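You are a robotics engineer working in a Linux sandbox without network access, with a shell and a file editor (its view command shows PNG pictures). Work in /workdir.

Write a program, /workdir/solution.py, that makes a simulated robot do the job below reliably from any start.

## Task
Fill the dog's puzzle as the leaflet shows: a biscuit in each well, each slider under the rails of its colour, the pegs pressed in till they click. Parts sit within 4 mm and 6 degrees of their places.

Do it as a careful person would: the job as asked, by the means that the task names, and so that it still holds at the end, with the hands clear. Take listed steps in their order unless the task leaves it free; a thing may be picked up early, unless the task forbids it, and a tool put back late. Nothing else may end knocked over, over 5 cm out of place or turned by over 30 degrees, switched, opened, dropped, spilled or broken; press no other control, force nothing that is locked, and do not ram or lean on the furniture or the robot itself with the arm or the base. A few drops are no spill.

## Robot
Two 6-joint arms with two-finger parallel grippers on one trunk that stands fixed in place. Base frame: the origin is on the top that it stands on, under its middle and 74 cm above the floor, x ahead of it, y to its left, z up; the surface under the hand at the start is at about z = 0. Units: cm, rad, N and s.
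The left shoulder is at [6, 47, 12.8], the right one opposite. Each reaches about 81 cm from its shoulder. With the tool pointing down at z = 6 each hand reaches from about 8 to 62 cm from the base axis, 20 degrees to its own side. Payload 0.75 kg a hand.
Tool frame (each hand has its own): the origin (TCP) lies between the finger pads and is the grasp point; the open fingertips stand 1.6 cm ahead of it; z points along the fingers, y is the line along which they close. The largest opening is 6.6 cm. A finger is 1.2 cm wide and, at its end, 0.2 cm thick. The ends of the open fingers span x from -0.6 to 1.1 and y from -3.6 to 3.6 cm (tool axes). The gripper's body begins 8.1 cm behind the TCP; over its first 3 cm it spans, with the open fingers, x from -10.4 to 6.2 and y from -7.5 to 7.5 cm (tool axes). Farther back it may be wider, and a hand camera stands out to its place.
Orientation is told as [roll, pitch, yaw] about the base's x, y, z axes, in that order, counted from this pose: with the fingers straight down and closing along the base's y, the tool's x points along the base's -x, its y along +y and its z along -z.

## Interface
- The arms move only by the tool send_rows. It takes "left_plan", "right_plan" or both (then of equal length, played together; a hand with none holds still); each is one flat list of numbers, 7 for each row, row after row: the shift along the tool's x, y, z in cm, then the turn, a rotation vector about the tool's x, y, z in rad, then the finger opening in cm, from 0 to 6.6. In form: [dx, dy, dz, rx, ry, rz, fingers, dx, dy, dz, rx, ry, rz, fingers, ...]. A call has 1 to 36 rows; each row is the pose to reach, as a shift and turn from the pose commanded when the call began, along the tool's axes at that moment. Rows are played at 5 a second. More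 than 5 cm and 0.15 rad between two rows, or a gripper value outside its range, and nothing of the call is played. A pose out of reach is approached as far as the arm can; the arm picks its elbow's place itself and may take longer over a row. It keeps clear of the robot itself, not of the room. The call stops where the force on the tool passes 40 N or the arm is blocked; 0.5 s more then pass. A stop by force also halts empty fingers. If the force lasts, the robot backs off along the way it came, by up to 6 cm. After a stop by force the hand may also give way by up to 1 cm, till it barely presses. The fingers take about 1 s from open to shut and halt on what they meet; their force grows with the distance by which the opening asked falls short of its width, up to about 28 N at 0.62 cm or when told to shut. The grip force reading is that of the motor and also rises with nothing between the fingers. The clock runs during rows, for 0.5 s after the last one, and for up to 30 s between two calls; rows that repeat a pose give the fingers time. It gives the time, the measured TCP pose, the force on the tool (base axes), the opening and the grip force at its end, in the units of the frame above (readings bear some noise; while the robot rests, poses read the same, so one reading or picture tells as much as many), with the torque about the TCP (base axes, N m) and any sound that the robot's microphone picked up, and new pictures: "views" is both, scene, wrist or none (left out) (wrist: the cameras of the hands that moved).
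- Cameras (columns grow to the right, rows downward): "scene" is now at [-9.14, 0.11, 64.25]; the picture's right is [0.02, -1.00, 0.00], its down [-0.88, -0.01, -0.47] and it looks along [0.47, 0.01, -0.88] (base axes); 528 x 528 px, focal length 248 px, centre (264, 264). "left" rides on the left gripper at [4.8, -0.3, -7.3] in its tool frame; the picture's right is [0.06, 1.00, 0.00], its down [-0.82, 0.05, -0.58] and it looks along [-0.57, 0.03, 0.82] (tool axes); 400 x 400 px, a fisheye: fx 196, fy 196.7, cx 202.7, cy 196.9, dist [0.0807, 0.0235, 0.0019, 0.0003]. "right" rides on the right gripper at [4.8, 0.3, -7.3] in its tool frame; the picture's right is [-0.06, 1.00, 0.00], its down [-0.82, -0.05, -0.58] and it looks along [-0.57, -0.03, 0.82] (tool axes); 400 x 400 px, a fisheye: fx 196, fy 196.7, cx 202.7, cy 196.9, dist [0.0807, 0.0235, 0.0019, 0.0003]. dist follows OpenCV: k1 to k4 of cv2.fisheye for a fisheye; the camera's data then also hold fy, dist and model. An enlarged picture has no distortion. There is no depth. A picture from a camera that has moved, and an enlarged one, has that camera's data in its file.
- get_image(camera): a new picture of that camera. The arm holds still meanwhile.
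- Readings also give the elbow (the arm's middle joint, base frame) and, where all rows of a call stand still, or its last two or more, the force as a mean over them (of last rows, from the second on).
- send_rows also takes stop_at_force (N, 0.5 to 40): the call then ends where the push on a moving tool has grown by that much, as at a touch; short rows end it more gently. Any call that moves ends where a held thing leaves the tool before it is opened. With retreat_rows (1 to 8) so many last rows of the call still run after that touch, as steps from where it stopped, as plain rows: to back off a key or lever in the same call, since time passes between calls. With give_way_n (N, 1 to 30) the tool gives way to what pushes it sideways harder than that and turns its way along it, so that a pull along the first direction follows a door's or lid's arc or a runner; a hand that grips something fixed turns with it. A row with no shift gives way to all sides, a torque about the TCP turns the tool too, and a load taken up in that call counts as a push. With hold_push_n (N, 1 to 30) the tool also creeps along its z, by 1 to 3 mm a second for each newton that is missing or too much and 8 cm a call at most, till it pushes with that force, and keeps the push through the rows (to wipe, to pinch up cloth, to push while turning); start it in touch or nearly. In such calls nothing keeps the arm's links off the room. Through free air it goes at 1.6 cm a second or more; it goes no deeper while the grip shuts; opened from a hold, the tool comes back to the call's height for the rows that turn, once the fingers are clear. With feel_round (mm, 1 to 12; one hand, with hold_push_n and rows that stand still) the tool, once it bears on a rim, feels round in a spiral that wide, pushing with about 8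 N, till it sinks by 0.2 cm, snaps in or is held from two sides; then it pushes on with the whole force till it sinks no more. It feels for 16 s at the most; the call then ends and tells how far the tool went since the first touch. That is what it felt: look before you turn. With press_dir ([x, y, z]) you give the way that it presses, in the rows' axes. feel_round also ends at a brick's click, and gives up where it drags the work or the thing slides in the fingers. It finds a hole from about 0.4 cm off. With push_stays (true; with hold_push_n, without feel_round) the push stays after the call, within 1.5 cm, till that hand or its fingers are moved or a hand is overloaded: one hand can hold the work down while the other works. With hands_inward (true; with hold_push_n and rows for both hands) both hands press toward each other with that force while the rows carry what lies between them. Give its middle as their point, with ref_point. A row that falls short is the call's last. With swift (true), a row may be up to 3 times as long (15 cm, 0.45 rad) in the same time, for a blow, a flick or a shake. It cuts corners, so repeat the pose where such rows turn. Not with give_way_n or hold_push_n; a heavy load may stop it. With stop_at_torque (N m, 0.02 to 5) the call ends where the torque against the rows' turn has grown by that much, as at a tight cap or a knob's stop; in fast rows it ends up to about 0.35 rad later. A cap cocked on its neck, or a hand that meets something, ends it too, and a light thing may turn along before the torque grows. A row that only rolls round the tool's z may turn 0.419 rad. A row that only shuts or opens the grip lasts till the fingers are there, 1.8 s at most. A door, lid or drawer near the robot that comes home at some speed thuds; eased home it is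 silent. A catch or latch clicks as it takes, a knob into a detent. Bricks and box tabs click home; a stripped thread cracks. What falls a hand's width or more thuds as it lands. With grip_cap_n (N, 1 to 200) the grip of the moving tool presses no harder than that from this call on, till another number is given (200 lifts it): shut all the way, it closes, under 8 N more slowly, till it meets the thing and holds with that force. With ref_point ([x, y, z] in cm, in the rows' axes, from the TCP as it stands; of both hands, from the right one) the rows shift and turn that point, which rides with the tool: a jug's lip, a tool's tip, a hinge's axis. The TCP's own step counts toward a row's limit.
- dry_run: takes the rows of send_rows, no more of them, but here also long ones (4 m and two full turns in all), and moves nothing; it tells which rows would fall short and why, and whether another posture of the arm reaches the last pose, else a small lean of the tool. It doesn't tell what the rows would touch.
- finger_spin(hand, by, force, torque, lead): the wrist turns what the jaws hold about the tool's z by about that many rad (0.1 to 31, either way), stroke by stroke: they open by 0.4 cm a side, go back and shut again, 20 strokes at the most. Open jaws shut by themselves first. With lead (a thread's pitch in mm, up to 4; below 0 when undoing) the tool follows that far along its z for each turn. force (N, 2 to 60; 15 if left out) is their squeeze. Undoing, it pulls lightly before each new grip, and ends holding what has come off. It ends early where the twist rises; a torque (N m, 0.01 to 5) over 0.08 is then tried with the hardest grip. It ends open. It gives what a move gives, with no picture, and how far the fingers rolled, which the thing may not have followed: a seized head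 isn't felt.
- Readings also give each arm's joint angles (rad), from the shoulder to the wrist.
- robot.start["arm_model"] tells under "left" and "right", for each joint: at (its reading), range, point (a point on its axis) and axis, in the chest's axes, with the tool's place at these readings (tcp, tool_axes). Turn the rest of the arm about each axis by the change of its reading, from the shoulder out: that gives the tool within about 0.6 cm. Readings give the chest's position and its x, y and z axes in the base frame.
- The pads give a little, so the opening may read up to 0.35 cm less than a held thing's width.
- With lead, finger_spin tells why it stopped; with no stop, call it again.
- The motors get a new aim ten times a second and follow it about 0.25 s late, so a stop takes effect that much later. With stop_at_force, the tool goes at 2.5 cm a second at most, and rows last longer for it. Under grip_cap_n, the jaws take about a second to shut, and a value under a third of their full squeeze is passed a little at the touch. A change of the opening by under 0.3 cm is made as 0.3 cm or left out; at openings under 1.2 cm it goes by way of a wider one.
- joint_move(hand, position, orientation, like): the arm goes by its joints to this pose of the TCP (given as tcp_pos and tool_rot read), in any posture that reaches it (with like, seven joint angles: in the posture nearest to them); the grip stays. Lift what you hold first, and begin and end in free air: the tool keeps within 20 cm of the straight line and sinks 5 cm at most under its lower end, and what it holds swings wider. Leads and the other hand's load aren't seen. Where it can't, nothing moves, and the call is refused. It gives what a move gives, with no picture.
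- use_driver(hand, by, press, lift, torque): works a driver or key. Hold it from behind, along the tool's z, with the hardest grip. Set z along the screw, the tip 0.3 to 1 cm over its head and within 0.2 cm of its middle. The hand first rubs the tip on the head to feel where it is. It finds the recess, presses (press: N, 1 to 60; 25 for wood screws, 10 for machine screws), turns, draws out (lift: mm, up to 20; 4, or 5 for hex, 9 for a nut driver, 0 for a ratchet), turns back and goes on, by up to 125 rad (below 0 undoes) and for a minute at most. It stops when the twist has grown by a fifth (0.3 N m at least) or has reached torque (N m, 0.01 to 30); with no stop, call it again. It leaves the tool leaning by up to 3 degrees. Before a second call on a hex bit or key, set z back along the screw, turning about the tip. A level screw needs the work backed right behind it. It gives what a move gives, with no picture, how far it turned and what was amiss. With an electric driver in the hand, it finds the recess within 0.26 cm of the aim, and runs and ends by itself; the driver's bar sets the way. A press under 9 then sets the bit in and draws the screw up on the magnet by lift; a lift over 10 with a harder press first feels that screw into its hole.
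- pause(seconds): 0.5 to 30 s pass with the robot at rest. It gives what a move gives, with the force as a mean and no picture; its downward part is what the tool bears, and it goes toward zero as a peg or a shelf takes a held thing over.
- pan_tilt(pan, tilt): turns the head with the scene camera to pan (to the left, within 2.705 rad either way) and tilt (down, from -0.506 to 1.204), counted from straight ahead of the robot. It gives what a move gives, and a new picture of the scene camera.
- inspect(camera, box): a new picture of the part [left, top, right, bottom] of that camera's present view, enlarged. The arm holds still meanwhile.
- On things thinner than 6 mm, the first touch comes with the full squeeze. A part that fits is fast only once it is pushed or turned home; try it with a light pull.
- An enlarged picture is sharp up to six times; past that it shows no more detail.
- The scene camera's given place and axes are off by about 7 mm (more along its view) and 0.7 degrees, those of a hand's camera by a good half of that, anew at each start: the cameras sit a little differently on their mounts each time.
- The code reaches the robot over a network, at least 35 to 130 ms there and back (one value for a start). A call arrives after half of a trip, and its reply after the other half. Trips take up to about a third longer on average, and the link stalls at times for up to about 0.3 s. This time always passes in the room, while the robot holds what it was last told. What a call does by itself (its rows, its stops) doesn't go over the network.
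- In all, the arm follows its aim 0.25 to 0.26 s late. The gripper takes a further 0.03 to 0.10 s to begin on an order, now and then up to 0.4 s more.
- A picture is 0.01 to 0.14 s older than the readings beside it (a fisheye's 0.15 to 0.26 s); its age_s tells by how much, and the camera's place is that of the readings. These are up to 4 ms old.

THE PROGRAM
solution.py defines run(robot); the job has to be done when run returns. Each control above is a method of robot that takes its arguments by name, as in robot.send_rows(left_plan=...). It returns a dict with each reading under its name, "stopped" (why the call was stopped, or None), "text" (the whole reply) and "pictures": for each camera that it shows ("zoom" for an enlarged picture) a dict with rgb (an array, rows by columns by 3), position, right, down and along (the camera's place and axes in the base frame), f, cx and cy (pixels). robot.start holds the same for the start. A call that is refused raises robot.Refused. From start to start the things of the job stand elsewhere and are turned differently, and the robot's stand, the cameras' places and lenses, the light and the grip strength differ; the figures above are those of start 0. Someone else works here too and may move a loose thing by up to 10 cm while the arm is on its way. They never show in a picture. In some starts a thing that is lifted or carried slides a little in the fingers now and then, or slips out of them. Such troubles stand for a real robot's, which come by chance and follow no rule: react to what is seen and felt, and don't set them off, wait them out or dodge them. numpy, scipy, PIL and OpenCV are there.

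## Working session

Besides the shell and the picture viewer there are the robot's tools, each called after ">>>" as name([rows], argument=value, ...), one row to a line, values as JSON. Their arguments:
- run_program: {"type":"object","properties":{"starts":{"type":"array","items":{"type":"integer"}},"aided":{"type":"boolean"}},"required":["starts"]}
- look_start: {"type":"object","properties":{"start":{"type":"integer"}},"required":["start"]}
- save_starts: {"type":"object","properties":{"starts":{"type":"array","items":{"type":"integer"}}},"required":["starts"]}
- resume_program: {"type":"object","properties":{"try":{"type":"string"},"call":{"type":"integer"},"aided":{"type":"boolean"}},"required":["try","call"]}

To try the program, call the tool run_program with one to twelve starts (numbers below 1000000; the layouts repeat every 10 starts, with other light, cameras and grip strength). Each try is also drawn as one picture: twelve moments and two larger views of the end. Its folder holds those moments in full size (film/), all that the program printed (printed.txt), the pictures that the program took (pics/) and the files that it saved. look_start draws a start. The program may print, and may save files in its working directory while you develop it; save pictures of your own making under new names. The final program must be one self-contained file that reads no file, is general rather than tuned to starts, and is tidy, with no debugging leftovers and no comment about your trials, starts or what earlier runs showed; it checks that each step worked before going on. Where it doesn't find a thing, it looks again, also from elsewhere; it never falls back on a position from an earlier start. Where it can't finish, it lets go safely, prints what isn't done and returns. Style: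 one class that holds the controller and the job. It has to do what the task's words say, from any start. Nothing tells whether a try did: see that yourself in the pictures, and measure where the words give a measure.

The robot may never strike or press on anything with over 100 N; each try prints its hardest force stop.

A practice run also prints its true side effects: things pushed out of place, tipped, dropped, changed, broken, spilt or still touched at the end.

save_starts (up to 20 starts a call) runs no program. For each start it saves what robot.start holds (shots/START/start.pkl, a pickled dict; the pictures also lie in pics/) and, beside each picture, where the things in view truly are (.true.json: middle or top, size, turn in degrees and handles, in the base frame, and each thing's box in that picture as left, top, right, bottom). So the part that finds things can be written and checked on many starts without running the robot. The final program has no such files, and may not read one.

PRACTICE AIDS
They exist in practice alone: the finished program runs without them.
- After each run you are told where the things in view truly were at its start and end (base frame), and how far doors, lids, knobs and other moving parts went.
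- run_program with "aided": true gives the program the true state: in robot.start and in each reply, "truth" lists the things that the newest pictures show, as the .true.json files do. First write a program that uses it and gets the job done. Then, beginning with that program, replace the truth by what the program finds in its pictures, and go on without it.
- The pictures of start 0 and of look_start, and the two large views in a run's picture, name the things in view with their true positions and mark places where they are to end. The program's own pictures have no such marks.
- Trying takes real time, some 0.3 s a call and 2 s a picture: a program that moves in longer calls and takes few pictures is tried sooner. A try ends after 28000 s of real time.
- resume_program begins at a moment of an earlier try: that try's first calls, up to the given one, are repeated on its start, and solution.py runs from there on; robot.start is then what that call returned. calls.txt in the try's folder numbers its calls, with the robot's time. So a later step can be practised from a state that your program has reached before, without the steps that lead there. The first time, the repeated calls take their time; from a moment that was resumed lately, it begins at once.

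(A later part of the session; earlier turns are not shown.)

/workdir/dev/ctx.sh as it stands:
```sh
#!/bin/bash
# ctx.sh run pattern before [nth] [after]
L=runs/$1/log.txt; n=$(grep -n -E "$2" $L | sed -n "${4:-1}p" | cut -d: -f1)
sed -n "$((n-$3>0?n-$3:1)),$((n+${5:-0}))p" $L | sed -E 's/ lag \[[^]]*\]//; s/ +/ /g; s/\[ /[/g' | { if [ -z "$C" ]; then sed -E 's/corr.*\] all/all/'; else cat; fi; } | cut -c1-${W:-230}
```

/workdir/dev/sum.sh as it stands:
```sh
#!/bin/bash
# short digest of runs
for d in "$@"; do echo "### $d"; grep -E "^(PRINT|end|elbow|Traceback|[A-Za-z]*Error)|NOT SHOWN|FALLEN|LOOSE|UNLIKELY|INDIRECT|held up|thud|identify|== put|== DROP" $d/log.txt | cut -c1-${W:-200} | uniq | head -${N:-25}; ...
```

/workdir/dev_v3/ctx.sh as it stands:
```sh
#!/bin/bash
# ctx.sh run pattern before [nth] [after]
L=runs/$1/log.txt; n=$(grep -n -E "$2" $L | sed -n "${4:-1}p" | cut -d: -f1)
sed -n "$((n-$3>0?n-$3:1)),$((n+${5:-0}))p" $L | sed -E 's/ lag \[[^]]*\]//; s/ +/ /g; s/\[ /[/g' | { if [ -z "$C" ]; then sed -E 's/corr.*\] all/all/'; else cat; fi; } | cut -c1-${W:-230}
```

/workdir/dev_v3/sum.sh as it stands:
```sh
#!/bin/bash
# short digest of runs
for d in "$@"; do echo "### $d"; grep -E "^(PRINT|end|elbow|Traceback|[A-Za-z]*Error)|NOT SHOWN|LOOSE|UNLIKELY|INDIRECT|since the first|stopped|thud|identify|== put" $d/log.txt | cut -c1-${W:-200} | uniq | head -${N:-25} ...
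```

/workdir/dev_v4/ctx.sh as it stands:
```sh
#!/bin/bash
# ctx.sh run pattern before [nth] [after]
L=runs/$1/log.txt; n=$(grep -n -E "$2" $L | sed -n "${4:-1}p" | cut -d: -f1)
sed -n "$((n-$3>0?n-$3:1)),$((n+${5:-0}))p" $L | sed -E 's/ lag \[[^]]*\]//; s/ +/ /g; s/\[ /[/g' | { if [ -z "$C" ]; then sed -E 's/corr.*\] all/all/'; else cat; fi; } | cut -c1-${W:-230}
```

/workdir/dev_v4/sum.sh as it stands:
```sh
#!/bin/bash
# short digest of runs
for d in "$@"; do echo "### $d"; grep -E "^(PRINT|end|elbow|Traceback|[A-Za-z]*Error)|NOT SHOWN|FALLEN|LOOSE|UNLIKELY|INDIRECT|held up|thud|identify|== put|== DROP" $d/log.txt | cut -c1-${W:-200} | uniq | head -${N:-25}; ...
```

>>> run_program(starts=[38,43,32,53,48,40,41,42,44,45,46,49], aided=true)

```text
start 38: the program ran to its end; ended at 516 s after 354 calls; force stops 0; side effects: none; picture: runs/023_start38/film.png
truly, at the start (base frame, cm): dog puzzle board middle [21.5, 0.3, 1.7], turned -96.0 degrees; bone biscuit middle [18.5, -20.5, 1.6], turned 8.0 degrees; red slider middle [19.1, 22.9, 2.4], turned -94.0 degrees; bone biscuit middle [18.7, -25.4, 1.6], turned -2.0 degrees; yellow slider middle [19.8, 32.4, 2.4], turned -94.0 degrees; bone biscuit middle [18.9, -30.3, 1.6], turned 8.0 degrees; blue slider middle [28.1, 22.2, 2.4], turned -94.0 degrees; bone biscuit middle [19.1, -35.2, 1.6], turned -2.0 degrees; green slider middle [28.8, 31.8, 2.4], turned -94.0 degrees; locking peg middle [26.4, -23.4, 3.5], turned -87.0 degrees; locking peg middle [26.8, -31.4, 3.5], turned -87.0 degrees; locking peg middle [32.9, -23.2, 3.5], turned -87.0 degrees; locking peg middle [33.3, -31.1, 3.5], turned -87.0 degrees; biscuit board middle [25.6, -27.5, 1.1], turned -87.0 degrees; leaflet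 middle [51.8, -37.9, 13.3], turned -84.0 degrees; slider board middle [23.9, 27.3, 0.5], turned -94.0 degrees
truly, at the end (base frame, cm): dog puzzle board middle [21.4, 0.7, 1.7], turned -96.0 degrees; red slider middle [25.8, 3.9, 3.9], turned -96.0 degrees; yellow slider middle [25.0, -3.3, 3.9], turned -96.0 degrees; blue slider middle [17.8, 4.7, 3.9], turned -96.0 degrees; green slider middle [17.0, -2.4, 3.9], turned -96.0 degrees; locking peg middle [26.2, 8.0, 3.3], turned -51.0 degrees; locking peg middle [24.5, -7.3, 3.3], turned -39.0 degrees; locking peg middle [18.2, 8.8, 3.3], turned -42.0 degrees; locking peg middle [16.6, -6.6, 3.4], turned -34.0 degrees; leaflet middle [51.8, -37.9, 13.3], turned -84.0 degrees; biscuit board middle [25.6, -27.5, 1.1], turned -87.0 degrees; slider board middle [23.9, 27.3, 0.5], turned -94.0 degrees
The puzzle is filled.

start 43: the program ran to its end; ended at 520 s after 434 calls; force stops 0; side effects: none; picture: runs/023_start43/film.png
truly, at the start (base frame, cm): dog puzzle board middle [15.8, -1.0, 1.7], turned -88.0 degrees; bone biscuit middle [15.6, -20.2, 1.6], turned 5.0 degrees; red slider middle [15.0, 21.9, 2.4], turned -90.0 degrees; bone biscuit middle [15.6, -25.1, 1.6], turned -5.0 degrees; yellow slider middle [15.0, 31.5, 2.4], turned -90.0 degrees; bone biscuit middle [15.6, -30.0, 1.6], turned 5.0 degrees; blue slider middle [24.0, 21.9, 2.4], turned -90.0 degrees; bone biscuit middle [15.7, -34.9, 1.6], turned -5.0 degrees; green slider middle [24.0, 31.5, 2.4], turned -90.0 degrees; locking peg middle [23.4, -23.4, 3.5], turned -90.0 degrees; locking peg middle [23.4, -31.4, 3.5], turned -90.0 degrees; locking peg middle [29.9, -23.4, 3.5], turned -90.0 degrees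; locking peg middle [29.9, -31.4, 3.5], turned -90.0 degrees; leaflet middle [45.2, -37.5, 13.3], turned -90.0 degrees; biscuit board middle [22.4, -27.4, 1.1], turned -90.0 degrees; slider board middle [19.5, 26.7, 0.5], turned -90.0 degrees
truly, at the end (base frame, cm): dog puzzle board middle [15.9, -0.8, 1.7], turned -88.0 degrees; red slider middle [19.8, 3.0, 3.9], turned -88.0 degrees; yellow slider middle [20.0, -4.3, 3.9], turned 92.0 degrees; blue slider middle [11.8, 2.7, 3.9], turned -88.0 degrees; green slider middle [11.9, -4.5, 3.9], turned -88.0 degrees; locking peg middle [19.6, 7.1, 3.3], turned -52.0 degrees; locking peg middle [20.1, -8.4, 3.3], turned -39.0 degrees; locking peg middle [11.6, 6.8, 3.3], turned -72.0 degrees; locking peg middle [12.1, -8.6, 3.3], turned -90.0 degrees; leaflet middle [45.2, -37.5, 13.3], turned -90.0 degrees; biscuit board middle [22.4, -27.5, 1.1], turned -90.0 degrees; slider board middle [19.5, 26.7, 0.5], turned -90.0 degrees
The puzzle is filled.

start 32: the program ran to its end; ended at 540 s after 379 calls; force stops 0; side effects: none; picture: runs/023_start32/film.png
truly, at the start (base frame, cm): dog puzzle board middle [25.5, 0.5, 1.7], turned -96.0 degrees; bone biscuit middle [20.1, -19.9, 1.6], turned -2.0 degrees; red slider middle [20.0, 21.9, 2.4], turned -90.0 degrees; bone biscuit middle [19.5, -24.7, 1.6], turned -12.0 degrees; yellow slider middle [20.0, 31.5, 2.4], turned -90.0 degrees; bone biscuit middle [19.0, -29.6, 1.6], turned -2.0 degrees; blue slider middle [29.0, 21.9, 2.4], turned -90.0 degrees; bone biscuit middle [18.4, -34.5, 1.6], turned -12.0 degrees; green slider middle [29.0, 31.5, 2.4], turned -90.0 degrees; locking peg middle [27.5, -24.0, 3.5], turned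 -97.0 degrees; locking peg middle [26.5, -32.0, 3.5], turned -97.0 degrees; locking peg middle [33.9, -24.8, 3.5], turned -97.0 degrees; locking peg middle [33.0, -32.7, 3.5], turned -97.0 degrees; leaflet middle [52.8, -39.2, 13.3], turned -88.0 degrees; biscuit board middle [26.0, -27.9, 1.1], turned -97.0 degrees; slider board middle [24.5, 26.7, 0.5], turned -90.0 degrees
truly, at the end (base frame, cm): dog puzzle board middle [25.4, 0.8, 1.7], turned -95.0 degrees; red slider middle [29.7, 4.0, 3.9], turned -95.0 degrees; yellow slider middle [29.0, -3.1, 3.9], turned -95.0 degrees; blue slider middle [21.8, 4.8, 3.9], turned -95.0 degrees; green slider middle [21.0, -2.4, 3.9], turned -95.0 degrees; locking peg middle [30.1, 8.1, 3.3], turned -63.0 degrees; locking peg middle [28.7, -7.2, 3.3], turned -47.0 degrees; locking peg middle [22.1, 8.8, 3.3], turned -49.0 degrees; locking peg middle [20.7, -6.5, 3.3], turned -39.0 degrees; biscuit board middle [25.9, -27.9, 1.1], turned -97.0 degrees; leaflet middle [52.8, -39.2, 13.3], turned -88.0 degrees; slider board middle [24.5, 26.7, 0.5], turned -90.0 degrees
The puzzle is filled.

start 53: the program crashed; ended at 0 s after 0 calls; force stops 0; side effects: none; picture: runs/023_start53/film.png
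truly, at the start (base frame, cm): dog puzzle board middle [15.8, -1.0, 1.7], turned -88.0 degrees; bone biscuit middle [15.6, -20.2, 1.6], turned 5.0 degrees; red slider middle [15.0, 21.9, 2.4], turned -90.0 degrees; bone biscuit middle [15.6, -25.1, 1.6], turned -5.0 degrees; yellow slider middle [15.0, 31.5, 2.4], turned -90.0 degrees; bone biscuit middle [15.6, -30.0, 1.6], turned 5.0 degrees; blue slider middle [24.0, 21.9, 2.4], turned -90.0 degrees; bone biscuit middle [15.7, -34.9, 1.6], turned -5.0 degrees; green slider middle [24.0, 31.5, 2.4], turned -90.0 degrees; locking peg middle [23.4, -23.4, 3.5], turned -90.0 degrees; locking peg middle [23.4, -31.4, 3.5], turned -90.0 degrees; locking peg middle [29.9, -23.4, 3.5], turned -90.0 degrees; locking peg middle [29.9, -31.4, 3.5], turned -90.0 degrees; leaflet middle [45.2, -37.5, 13.3], turned -90.0 degrees; biscuit board middle [22.4, -27.4, 1.1], turned -90.0 degrees; slider board middle [19.5, 26.7, 0.5], turned -90.0 degrees
truly, at the end (base frame, cm): dog puzzle board middle [15.8, -1.0, 1.7], turned -88.0 degrees; bone biscuit middle [15.6, -20.2, 1.6], turned 5.0 degrees; red slider middle [15.0, 21.9, 2.4], turned -90.0 degrees; bone biscuit middle [15.6, -25.1, 1.6], turned -5.0 degrees; yellow slider middle [15.0, 31.5, 2.4], turned -90.0 degrees; bone biscuit middle [15.6, -30.0, 1.6], turned 5.0 degrees; blue slider middle [24.0, 21.9, 2.4], turned -90.0 degrees; bone biscuit middle [15.7, -34.9, 1.6], turned -5.0 degrees; green slider middle [24.0, 31.5, 2.4], turned -90.0 degrees; locking peg middle [23.4, -23.4, 3.5], turned -90.0 degrees; locking peg middle [23.4, -31.4, 3.5], turned -90.0 degrees; locking peg middle [29.9, -23.4, 3.5], turned -90.0 degrees; locking peg middle [29.9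, -31.4, 3.5], turned -90.0 degrees; leaflet middle [45.2, -37.5, 13.3], turned -90.0 degrees; biscuit board middle [22.4, -27.4, 1.1], turned -90.0 degrees; slider board middle [19.5, 26.7, 0.5], turned -90.0 degrees
Not done: 4 of the biscuits.
Not done: 4 of the sliders.
Not done: 4 of the pegs.
The hands aren't clear: the left arm can't reach [29.  -0.6 22.2]
Traceback (most recent call last):
  File "solution.py", line 1591, in run
    say('elbow max y', max(r['left_elbow'][1] for n, k, r in spy.calls if 'left_elbow' in r))
                       ~~~^^^^^^^^^^^^^^^^^^^^^^^^^^^^^^^^^^^^^^^^^^^^^^^^^^^^^^^^^^^^^^^^^^
ValueError: max() iterable argument is empty

start 48: the program ran to its end; ended at 491 s after 342 calls; force stops 0; side effects: none; picture: runs/023_start48/film.png
truly, at the start (base frame, cm): dog puzzle board middle [21.5, 0.3, 1.7], turned -96.0 degrees; bone biscuit middle [18.5, -20.5, 1.6], turned 8.0 degrees; red slider middle [19.1, 22.9, 2.4], turned -94.0 degrees; bone biscuit middle [18.7, -25.4, 1.6], turned -2.0 degrees; yellow slider middle [19.8, 32.4, 2.4], turned -94.0 degrees; bone biscuit middle [18.9, -30.3, 1.6], turned 8.0 degrees; blue slider middle [28.1, 22.2, 2.4], turned -94.0 degrees; bone biscuit middle [19.1, -35.2, 1.6], turned -2.0 degrees; green slider middle [28.8, 31.8, 2.4], turned -94.0 degrees; locking peg middle [26.4, -23.4, 3.5], turned -87.0 degrees; locking peg middle [26.8, -31.4, 3.5], turned -87.0 degrees; locking peg middle [32.9, -23.2, 3.5], turned -87.0 degrees; locking peg middle [33.3, -31.1, 3.5], turned -87.0 degrees; leaflet middle [51.8, -37.9, 13.3], turned -84.0 degrees; biscuit board middle [25.6, -27.5, 1.1], turned -87.0 degrees; slider board middle [23.9, 27.3, 0.5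], turned -94.0 degrees
truly, at the end (base frame, cm): dog puzzle board middle [21.6, 0.6, 1.7], turned -95.0 degrees; red slider middle [25.9, 3.8, 3.9], turned -95.0 degrees; yellow slider middle [25.2, -3.4, 3.9], turned -95.0 degrees; blue slider middle [18.0, 4.5, 3.9], turned -95.0 degrees; green slider middle [17.3, -2.6, 3.9], turned -95.0 degrees; locking peg middle [26.3, 7.9, 3.3], turned -54.0 degrees; locking peg middle [24.8, -7.4, 3.3], turned -39.0 degrees; locking peg middle [18.3, 8.7, 3.3], turned -43.0 degrees; locking peg middle [16.9, -6.7, 3.3], turned -36.0 degrees; leaflet middle [51.8, -37.9, 13.3], turned -84.0 degrees; biscuit board middle [25.6, -27.5, 1.1], turned -87.0 degrees; slider board middle [23.9, 27.3, 0.5], turned -94.0 degrees
The puzzle is filled.

start 40: the program ran to its end; ended at 514 s after 351 calls; force stops 0; side effects: none; picture: runs/023_start40/film.png
truly, at the start (base frame, cm): dog puzzle board middle [20.5, -0.9, 1.7], turned -84.0 degrees; bone biscuit middle [19.9, -19.9, 1.6], turned 1.0 degrees; red slider middle [20.0, 21.9, 2.4], turned -90.0 degrees; bone biscuit middle [19.6, -24.8, 1.6], turned -9.0 degrees; yellow slider middle [20.0, 31.5, 2.4], turned -90.0 degrees; bone biscuit middle [19.2, -29.7, 1.6], turned 1.0 degrees; blue slider middle [29.0, 21.9, 2.4], turned -90.0 degrees; bone biscuit middle [18.9, -34.6, 1.6], turned -9.0 degrees; green slider middle [29.0, 31.5, 2.4], turned -90.0 degrees; locking peg middle [27.4, -23.7, 3.5], turned -94.0 degrees; locking peg middle [26.9, -31.7, 3.5], turned -94.0 degrees; locking peg middle [33.9, -24.2, 3.5], turned -94.0 degrees; locking peg middle [33.4, -32.2, 3.5], turned -94.0 degrees; leaflet middle [49.4, -38.9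, 13.3], turned -89.0 degrees; biscuit board middle [26.2, -27.7, 1.1], turned -94.0 degrees; slider board middle [24.5, 26.7, 0.5], turned -90.0 degrees
truly, at the end (base frame, cm): dog puzzle board middle [20.5, -0.3, 1.7], turned -84.0 degrees; red slider middle [24.0, 3.7, 3.9], turned -84.0 degrees; yellow slider middle [24.8, -3.5, 3.9], turned -84.0 degrees; blue slider middle [16.1, 2.8, 3.9], turned -84.0 degrees; green slider middle [16.9, -4.3, 3.9], turned -84.0 degrees; locking peg middle [23.6, 7.8, 3.3], turned -47.0 degrees; locking peg middle [25.3, -7.6, 3.3], turned -34.0 degrees; locking peg middle [15.7, 6.9, 3.3], turned -66.0 degrees; locking peg middle [17.3, -8.4, 3.3], turned -4.0 degrees; leaflet middle [49.4, -38.9, 13.3], turned -89.0 degrees; biscuit board middle [26.1, -27.7, 1.1], turned -94.0 degrees; slider board middle [24.5, 26.7, 0.5], turned -90.0 degrees
The puzzle is filled.

start 41: the program ran to its end; ended at 496 s after 335 calls; force stops 0; side effects: none; picture: runs/023_start41/film.png
truly, at the start (base frame, cm): dog puzzle board middle [20.7, 0.8, 1.7], turned -85.0 degrees; bone biscuit middle [19.1, -19.6, 1.6], turned 5.0 degrees; red slider middle [20.0, 21.9, 2.4], turned -90.0 degrees; bone biscuit middle [19.1, -24.5, 1.6], turned -5.0 degrees; yellow slider middle [20.0, 31.5, 2.4], turned -90.0 degrees; bone biscuit middle [19.1, -29.4, 1.6], turned 5.0 degrees; blue slider middle [29.0, 21.9, 2.4], turned -90.0 degrees; bone biscuit middle [19.2, -34.3, 1.6], turned -5.0 degrees; green slider middle [29.0, 31.5, 2.4], turned -90.0 degrees; locking peg middle [26.9, -22.9, 3.5], turned -90.0 degrees; locking peg middle [27.0, -30.9, 3.5], turned -90.0 degrees; locking peg middle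 [33.4, -22.8, 3.5], turned -90.0 degrees; locking peg middle [33.5, -30.8, 3.5], turned -90.0 degrees; leaflet middle [51.1, -39.6, 13.3], turned -93.0 degrees; biscuit board middle [25.9, -26.9, 1.1], turned -90.0 degrees; slider board middle [24.5, 26.7, 0.5], turned -90.0 degrees
truly, at the end (base frame, cm): dog puzzle board middle [20.6, 1.5, 1.7], turned -85.0 degrees; red slider middle [24.2, 5.5, 3.9], turned -85.0 degrees; yellow slider middle [24.9, -1.7, 3.9], turned -85.0 degrees; blue slider middle [16.3, 4.7, 3.9], turned -85.0 degrees; green slider middle [16.9, -2.5, 3.9], turned -85.0 degrees; locking peg middle [23.8, 9.5, 3.3], turned -50.0 degrees; locking peg middle [25.3, -5.9, 3.3], turned -32.0 degrees; locking peg middle [15.9, 8.7, 3.3], turned -36.0 degrees; locking peg middle [17.3, -6.6, 3.3], turned -27.0 degrees; leaflet middle [51.1, -39.6, 13.3], turned -93.0 degrees; biscuit board middle [25.9, -26.9, 1.1], turned -90.0 degrees; slider board middle [24.5, 26.7, 0.5], turned -90.0 degrees
The puzzle is filled.

start 42: the program ran to its end; ended at 517 s after 353 calls; force stops 0; side effects: none; picture: runs/023_start42/film.png
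truly, at the start (base frame, cm): dog puzzle board middle [25.5, 0.5, 1.7], turned -96.0 degrees; bone biscuit middle [20.1, -19.9, 1.6], turned -2.0 degrees; red slider middle [20.0, 21.9, 2.4], turned -90.0 degrees; bone biscuit middle [19.5, -24.7, 1.6], turned -12.0 degrees; yellow slider middle [20.0, 31.5, 2.4], turned -90.0 degrees; bone biscuit middle [19.0, -29.6, 1.6], turned -2.0 degrees; blue slider middle [29.0, 21.9, 2.4], turned -90.0 degrees; bone biscuit middle [18.4, -34.5, 1.6], turned -12.0 degrees; green slider middle [29.0, 31.5, 2.4], turned -90.0 degrees; locking peg middle [27.5, -24.0, 3.5], turned -97.0 degrees; locking peg middle [26.5, -32.0, 3.5], turned -97.0 degrees; locking peg middle [33.9, -24.8, 3.5], turned -97.0 degrees; locking peg middle [33.0, -32.7, 3.5], turned -97.0 degrees; leaflet middle [52.8, -39.2, 13.3], turned -88.0 degrees; slider board middle [24.5, 26.7, 0.5], turned -90.0 degrees; biscuit board middle [26.0, -27.9, 1.1], turned -97.0 degrees
truly, at the end (base frame, cm): dog puzzle board middle [25.3, 0.9, 1.7], turned -96.0 degrees; red slider middle [29.7, 4.1, 3.9], turned -96.0 degrees; yellow slider middle [28.9, -3.1, 3.9], turned -96.0 degrees; blue slider middle [21.8, 4.9, 3.9], turned -96.0 degrees; green slider middle [20.9, -2.3, 3.9], turned -96.0 degrees; locking peg middle [30.1, 8.1, 3.3], turned -61.0 degrees; locking peg middle [28.5, -7.2, 3.3], turned -48.0 degrees; locking peg middle [22.1, 9.0, 3.3], turned -52.0 degrees; locking peg middle [20.5, -6.3, 3.3], turned -40.0 degrees; biscuit board middle [26.0, -27.9, 1.1], turned -97.0 degrees; leaflet middle [52.8, -39.2, 13.3], turned -88.0 degrees; slider board middle [24.5, 26.7, 0.5], turned -90.0 degrees
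The puzzle is filled.

start 44: the program ran to its end; ended at 525 s after 365 calls; force stops 0; side effects: none; picture: runs/023_start44/film.png
truly, at the start (base frame, cm): dog puzzle board middle [25.3, -0.1, 1.7], turned -95.0 degrees; bone biscuit middle [21.3, -20.1, 1.6], turned -1.0 degrees; red slider middle [20.0, 21.9, 2.4], turned -90.0 degrees; bone biscuit middle [20.7, -25.0, 1.6], turned -11.0 degrees; yellow slider middle [20.0, 31.5, 2.4], turned -90.0 degrees; bone biscuit middle [20.2, -29.9, 1.6], turned -1.0 degrees; blue slider middle [29.0, 21.9, 2.4], turned -90.0 degrees; bone biscuit middle [19.7, -34.7, 1.6], turned -11.0 degrees; green slider middle [29.0, 31.5, 2.4], turned -90.0 degrees; locking peg middle [28.7, -24.2, 3.5], turned -96.0 degrees; locking peg middle [27.8, -32.2, 3.5], turned -96.0 degrees; locking peg middle [35.1, -24.9, 3.5], turned -96.0 degrees; locking peg middle [34.3, -32.9, 3.5], turned -96.0 degrees; leaflet middle [52.9, -39.1, 13.3], turned -97.0 degrees; biscuit board middle [27.2, -28.1, 1.1], turned -96.0 degrees; slider board middle [24.5, 26.7, 0.5], turned -90.0 degrees
truly, at the end (base frame, cm): dog puzzle board middle [25.2, 0.3, 1.7], turned -95.0 degrees; red slider middle [29.4, 3.6, 3.9], turned -95.0 degrees; yellow slider middle [28.8, -3.6, 3.9], turned -95.0 degrees; blue slider middle [21.6, 4.3, 3.9], turned -95.0 degrees; green slider middle [20.9, -2.9, 3.9], turned -95.0 degrees; locking peg middle [29.8, 7.7, 3.3], turned -57.0 degrees; locking peg middle [28.5, -7.7, 3.3], turned -44.0 degrees; locking peg middle [21.9, 8.3, 3.3], turned -36.0 degrees; locking peg middle [20.6, -7.0, 3.3], turned -37.0 degrees; biscuit board middle [27.2, -28.1, 1.1], turned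 -96.0 degrees; leaflet middle [52.9, -39.1, 13.3], turned -97.0 degrees; slider board middle [24.5, 26.7, 0.5], turned -90.0 degrees
The puzzle is filled.

start 45: the program ran to its end; ended at 511 s after 360 calls; force stops 0; side effects: none; picture: runs/023_start45/film.png
truly, at the start (base frame, cm): dog puzzle board middle [20.0, 0.3, 1.7], turned -88.0 degrees; bone biscuit middle [21.0, -20.2, 1.6], turned 0.0 degrees; red slider middle [18.4, 23.1, 2.4], turned -97.0 degrees; bone biscuit middle [20.6, -25.1, 1.6], turned -10.0 degrees; yellow slider middle [19.6, 32.6, 2.4], turned -97.0 degrees; bone biscuit middle [20.2, -30.0, 1.6], turned 0.0 degrees; blue slider middle [27.3, 22.0, 2.4], turned -97.0 degrees; bone biscuit middle [19.8, -34.9, 1.6], turned -10.0 degrees; green slider middle [28.5, 31.5, 2.4], turned -97.0 degrees; locking peg middle [28.5, -24.2, 3.5], turned -95.0 degrees; locking peg middle [27.9, -32.1, 3.5], turned -95.0 degrees; locking peg middle [35.0, -24.7, 3.5], turned -95.0 degrees; locking peg middle [34.3, -32.7, 3.5], turned -95.0 degrees; slider board middle [23.5, 27.3, 0.5], turned -97.0 degrees; biscuit board middle [27.2, -28.1, 1.1], turned -95.0 degrees; leaflet middle [55.4, -39.1, 13.3], turned -87.0 degrees
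truly, at the end (base frame, cm): dog puzzle board middle [19.8, 0.9, 1.7], turned -88.0 degrees; red slider middle [23.7, 4.6, 3.9], turned -88.0 degrees; yellow slider middle [23.9, -2.6, 3.9], turned -88.0 degrees; blue slider middle [15.7, 4.4, 3.9], turned -88.0 degrees; green slider middle [15.9, -2.8, 3.9], turned -88.0 degrees; locking peg middle [23.6, 8.7, 3.3], turned -50.0 degrees; locking peg middle [24.0, -6.7, 3.3], turned -35.0 degrees; locking peg middle [15.6, 8.5, 3.3], turned -40.0 degrees; locking peg middle [16.1, -7.0, 3.3], turned -31.0 degrees; slider board middle [23.5, 27.3, 0.5], turned -97.0 degrees; biscuit board middle [27.2, -28.1, 1.1], turned -95.0 degrees; leaflet middle [55.4, -39.1, 13.3], turned -87.0 degrees
Not done: 0 of the biscuits.
Not done: 1 of the sliders.
Not done: 0 of the pegs.
The hands aren't clear: the left arm can't reach [24.6  4.1  8.8]

start 46: the program ran to its end; ended at 511 s after 334 calls; force stops 0; side effects: none; picture: runs/023_start46/film.png
truly, at the start (base frame, cm): dog puzzle board middle [20.2, -0.2, 1.7], turned -81.0 degrees; bone biscuit middle [20.9, -20.0, 1.6], turned -3.0 degrees; red slider middle [20.0, 21.9, 2.4], turned -90.0 degrees; bone biscuit middle [20.3, -24.9, 1.6], turned -13.0 degrees; yellow slider middle [20.0, 31.5, 2.4], turned -90.0 degrees; bone biscuit middle [19.6, -29.7, 1.6], turned -3.0 degrees; blue slider middle [29.0, 21.9, 2.4], turned -90.0 degrees; bone biscuit middle [18.9, -34.6, 1.6], turned -13.0 degrees; green slider middle [29.0, 31.5, 2.4], turned -90.0 degrees; locking peg middle [28.2, -24.4, 3.5], turned -98.0 degrees; locking peg middle [27.1, -32.3, 3.5], turned -98.0 degrees; locking peg middle [34.7, -25.2, 3.5], turned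 -98.0 degrees; locking peg middle [33.6, -33.2, 3.5], turned -98.0 degrees; leaflet middle [55.8, -39.5, 13.3], turned -88.0 degrees; biscuit board middle [26.7, -28.2, 1.1], turned -98.0 degrees; slider board middle [24.5, 26.7, 0.5], turned -90.0 degrees
truly, at the end (base frame, cm): dog puzzle board middle [20.1, 0.3, 1.7], turned -81.0 degrees; red slider middle [23.4, 4.5, 3.9], turned -81.0 degrees; yellow slider middle [24.6, -2.6, 3.9], turned -81.0 degrees; blue slider middle [15.6, 3.2, 3.9], turned -81.0 degrees; green slider middle [16.8, -3.9, 3.9], turned -81.0 degrees; locking peg middle [22.8, 8.5, 3.3], turned -43.0 degrees; locking peg middle [25.3, -6.7, 3.3], turned -31.0 degrees; locking peg middle [14.9, 7.3, 3.3], turned -35.0 degrees; locking peg middle [17.4, -8.0, 3.3], turned -26.0 degrees; biscuit board middle [26.7, -28.2, 1.1], turned -98.0 degrees; slider board middle [24.5, 26.7, 0.5], turned -90.0 degrees; leaflet middle [55.8, -39.5, 13.3], turned -88.0 degrees
The puzzle is filled.

start 49: the program ran to its end; ended at 541 s after 371 calls; force stops 0; side effects: none; picture: runs/023_start49/film.png
truly, at the start (base frame, cm): dog puzzle board middle [22.7, -5.4, 1.7], turned -94.0 degrees; bone biscuit middle [19.9, -24.9, 1.6], turned 5.0 degrees; red slider middle [20.0, 16.9, 2.4], turned -90.0 degrees; bone biscuit middle [19.9, -29.8, 1.6], turned -5.0 degrees; yellow slider middle [20.0, 26.5, 2.4], turned -90.0 degrees; bone biscuit middle [19.9, -34.7, 1.6], turned 5.0 degrees; blue slider middle [29.0, 16.9, 2.4], turned -90.0 degrees; bone biscuit middle [19.9, -39.6, 1.6], turned -5.0 degrees; green slider middle [29.0, 26.5, 2.4], turned -90.0 degrees; locking peg middle [27.7, -28.2, 3.5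], turned -90.0 degrees; locking peg middle [27.7, -36.2, 3.5], turned -90.0 degrees; locking peg middle [34.2, -28.2, 3.5], turned -90.0 degrees; locking peg middle [34.2, -36.2, 3.5], turned -90.0 degrees; leaflet middle [53.4, -42.6, 13.3], turned -93.0 degrees; biscuit board middle [26.7, -32.2, 1.1], turned -90.0 degrees; slider board middle [24.5, 21.7, 0.5], turned -90.0 degrees
truly, at the end (base frame, cm): dog puzzle board middle [22.6, -5.0, 1.7], turned -94.0 degrees; red slider middle [26.9, -1.8, 3.9], turned -94.0 degrees; yellow slider middle [26.4, -8.9, 3.9], turned 86.0 degrees; blue slider middle [19.0, -1.1, 3.9], turned -94.0 degrees; green slider middle [18.3, -8.3, 3.9], turned -94.0 degrees; locking peg middle [27.2, 2.4, 3.3], turned -45.0 degrees; locking peg middle [26.0, -13.0, 3.3], turned -35.0 degrees; locking peg middle [19.3, 3.0, 3.3], turned -38.0 degrees; locking peg middle [18.0, -12.4, 3.3], turned -24.0 degrees; biscuit board middle [26.7, -32.2, 1.1], turned -90.0 degrees; leaflet middle [53.4, -42.6, 13.3], turned -93.0 degrees; slider board middle [24.5, 21.7, 0.5], turned -90.0 degrees
The puzzle is filled.
```

```bash
cd /workdir; W=170 N=10 dev/sum.sh runs/023_start{38,43,32,48,40,41,42,44,46,49} | grep -v -E "^(elbow|end|PRINT The puzzle)"; head -3 runs/023_start53/log.txt; W=200 N=14 dev/sum.sh runs/023_start45; dev/ctx.sh 023_start45 "PRINT Trouble" 12 1 2
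```

```text
### runs/023_start38
PRINT Trouble: the slider isn't where it was
  UNLIKELY slider
snaps 4 wall 61.25
### runs/023_start43
  LOOSE FIT [-0.11  0.   -0.4 ] [ 0.  -6.1 -0.7]
snaps 4 wall 61.75
### runs/023_start32
PRINT Trouble: the left camera doesn't show the puzzle
  identify slider 0.98 at [ 2.15 24.56  1.12] yaw 5.1 lean [ 5.9 -1. ] | est-true [ 0.26 -0.01  0.21] z [0.9, 3.9] tyaw 5 tilt 0
  UNLIKELY slider
snaps 4 wall 61.0
### runs/023_start48
snaps 4 wall 60.75
### runs/023_start40
snaps 4 wall 61.5
### runs/023_start41
  UNLIKELY slider
snaps 4 wall 61.5
### runs/023_start42
PRINT Trouble: the biscuit isn't where it was
snaps 4 wall 60.75
### runs/023_start44
PRINT Trouble: the fingers didn't get the slider
snaps 4 wall 60.75
### runs/023_start46
  UNLIKELY slider
snaps 4 wall 61.25
### runs/023_start49
PRINT Trouble: the slider or the puzzle isn't where it should be
snaps 4 wall 55.75
PRINT Trouble: the left arm can't reach [29.  -0.6 22.2]
PRINT Trouble: the left arm can't reach [29.  -0.6 22.2]
PRINT Trouble: the left arm can't reach [29.  -0.6 22.2]
### runs/023_start45
  UNLIKELY slider
  NOT SHOWN slider [4.  3.6 2.4] yaw 0.0 lean [0. 0.]
  identify slider 0.52 at [3.12 3.79 3.1 ] yaw 0.1 lean [ 8.9 -3.7] | est-true [-0.67  0.13  0.68] z [2.4, 5.4] tyaw 0 tilt 0
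PRINT Trouble: the left arm was held up: row 22 (row 22: joint 6 at its end (1 is at the shoulder); short by 0.3 cm and 0.157 rad)
PRINT Trouble: the left arm can't reach [24.6  4.1  8.8]
PRINT Not done: 0 of the biscuits.
PRINT Not done: 1 of the sliders.
PRINT Not done: 0 of the pegs.
PRINT The hands aren't clear: the left arm can't reach [24.6  4.1  8.8]
elbow max y 53.21
end 360 calls 93 pictures 510.9 s; real 574 cpu 33
snaps 4 wall 61.0
look 79 #348 right all 0.89/285 brd 0.90 | peg 0.97 at [-4. -7.74 0.8 ] yaw 0.0 lean [-0.2 -1.7] | est-true [-0.04 -0.05 0.11] z [0.7, 6.0] tyaw 57 tilt 3
 move #349 r to [9. -41.13 24.14] off [0.05 0.11 0.04] [0.1 -0.6 -0.1] F [3. 0. 1.]
 command #350 moved [-0.09 -0.1 0. ] in 0.8s F [-0. 0. 1.]
 NOT SHOWN slider [4. 3.6 2.4] yaw 0.0 lean [0. 0.]
survey 80 #353 board [20.09 0.75] 1.5 wall 61.0 seated 11 s0 [3.5 3.6 2.4]
 move #354 l to [3.47 3.56 10.01] off [0.1 0.07 0.09] [-0. -0.2 0. ] F [-2. 4. 1.]
look 81 #355 left all 0.80/354 brd 0.78 | slider 0.52 at [4. 3.72 2.4 ] yaw 0.0 lean [0. 0.] | est-true [-0.03 0.16 0. ] z [2.4, 5.4] tyaw 0 tilt 0
 identify slider 0.52 at [3.12 3.79 3.1 ] yaw 0.1 lean [8.9 -3.7] | est-true [-0.67 0.13 0.68] z [2.4, 5.4] tyaw 0 tilt 0
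== pick slider t=501.5 #356 direct z-axis [-0. -0. -1.] y-axis [1. 0.02 -0. ] open 4.20 room 0.78
 move #357 l to [3.42 3.36 7.88] off [0.02 -0.11 0.13] [-0.2 -0.2 0.2] F [0. 2. 1.]
look 82 #358 left all 0.78/299 brd 0.74 | slider 0.74 at [4. 3.72 2.4 ] yaw 0.1 lean [0. 0.] | est-true [-0.03 0.16 0. ] z [2.4, 5.4] tyaw 0 tilt 0
 command #360 moved [-0.01 -0.01 -0.1 ] in 0.8s F [1. -3. 0.]
PRINT Trouble: the left arm was held up: row 22 (row 22: joint 6 at its end (1 is at the shoulder); short by 0.3 cm and 0.157 rad)
PRINT Trouble: the left arm can't reach [24.6 4.1 8.8]
PRINT Trouble: the left arm can't reach [24.6 4.1 8.8]
```

>>> save_starts(starts=[53])

```text
shots/53: start.pkl, pics/000_scene.true.json, pics/000_right.true.json, pics/000_left.true.json
```

```bash
cd /workdir && ls && ls dev && wc -l dev/p*.py && cat dev/build.sh
```

```text
__pycache__
dev
dev_v1
dev_v2
dev_v3
dev_v4
pics
runs
shots
solution.py
start0
D.pkl
D1.pkl
ba0.py
base0.py
build.sh
bundle.py
colours.pkl
ctx.sh
devrun.py
ed.py
env0.py
kin0.py
load.py
mont.py
p1_geom.py
p2_shapes.py
p3_vision.py
p3_vision_old.py
p4_arm.py
p5_job.py
prep.py
relook.py
resurvey.py
shapes0.py
sum.sh
views.pkl
viz.py
x1.py
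x2.py
x3.py
x4.py
xdesc.py
xdrop.py
xres.py
xwall.py
  196 dev/p1_geom.py
  108 dev/p2_shapes.py
  249 dev/p3_vision.py
  187 dev/p3_vision_old.py
   68 dev/p4_arm.py
  865 dev/p5_job.py
   46 dev/prep.py
 1719 total
#!/bin/bash
cd /workdir
cat dev/p1_geom.py dev/p2_shapes.py dev/p3_vision.py dev/p4_arm.py dev/p5_job.py > solution.py
for f in "$@"; do cat dev/$f.py >> solution.py; done
python -m py_compile solution.py && wc -l solution.py
```

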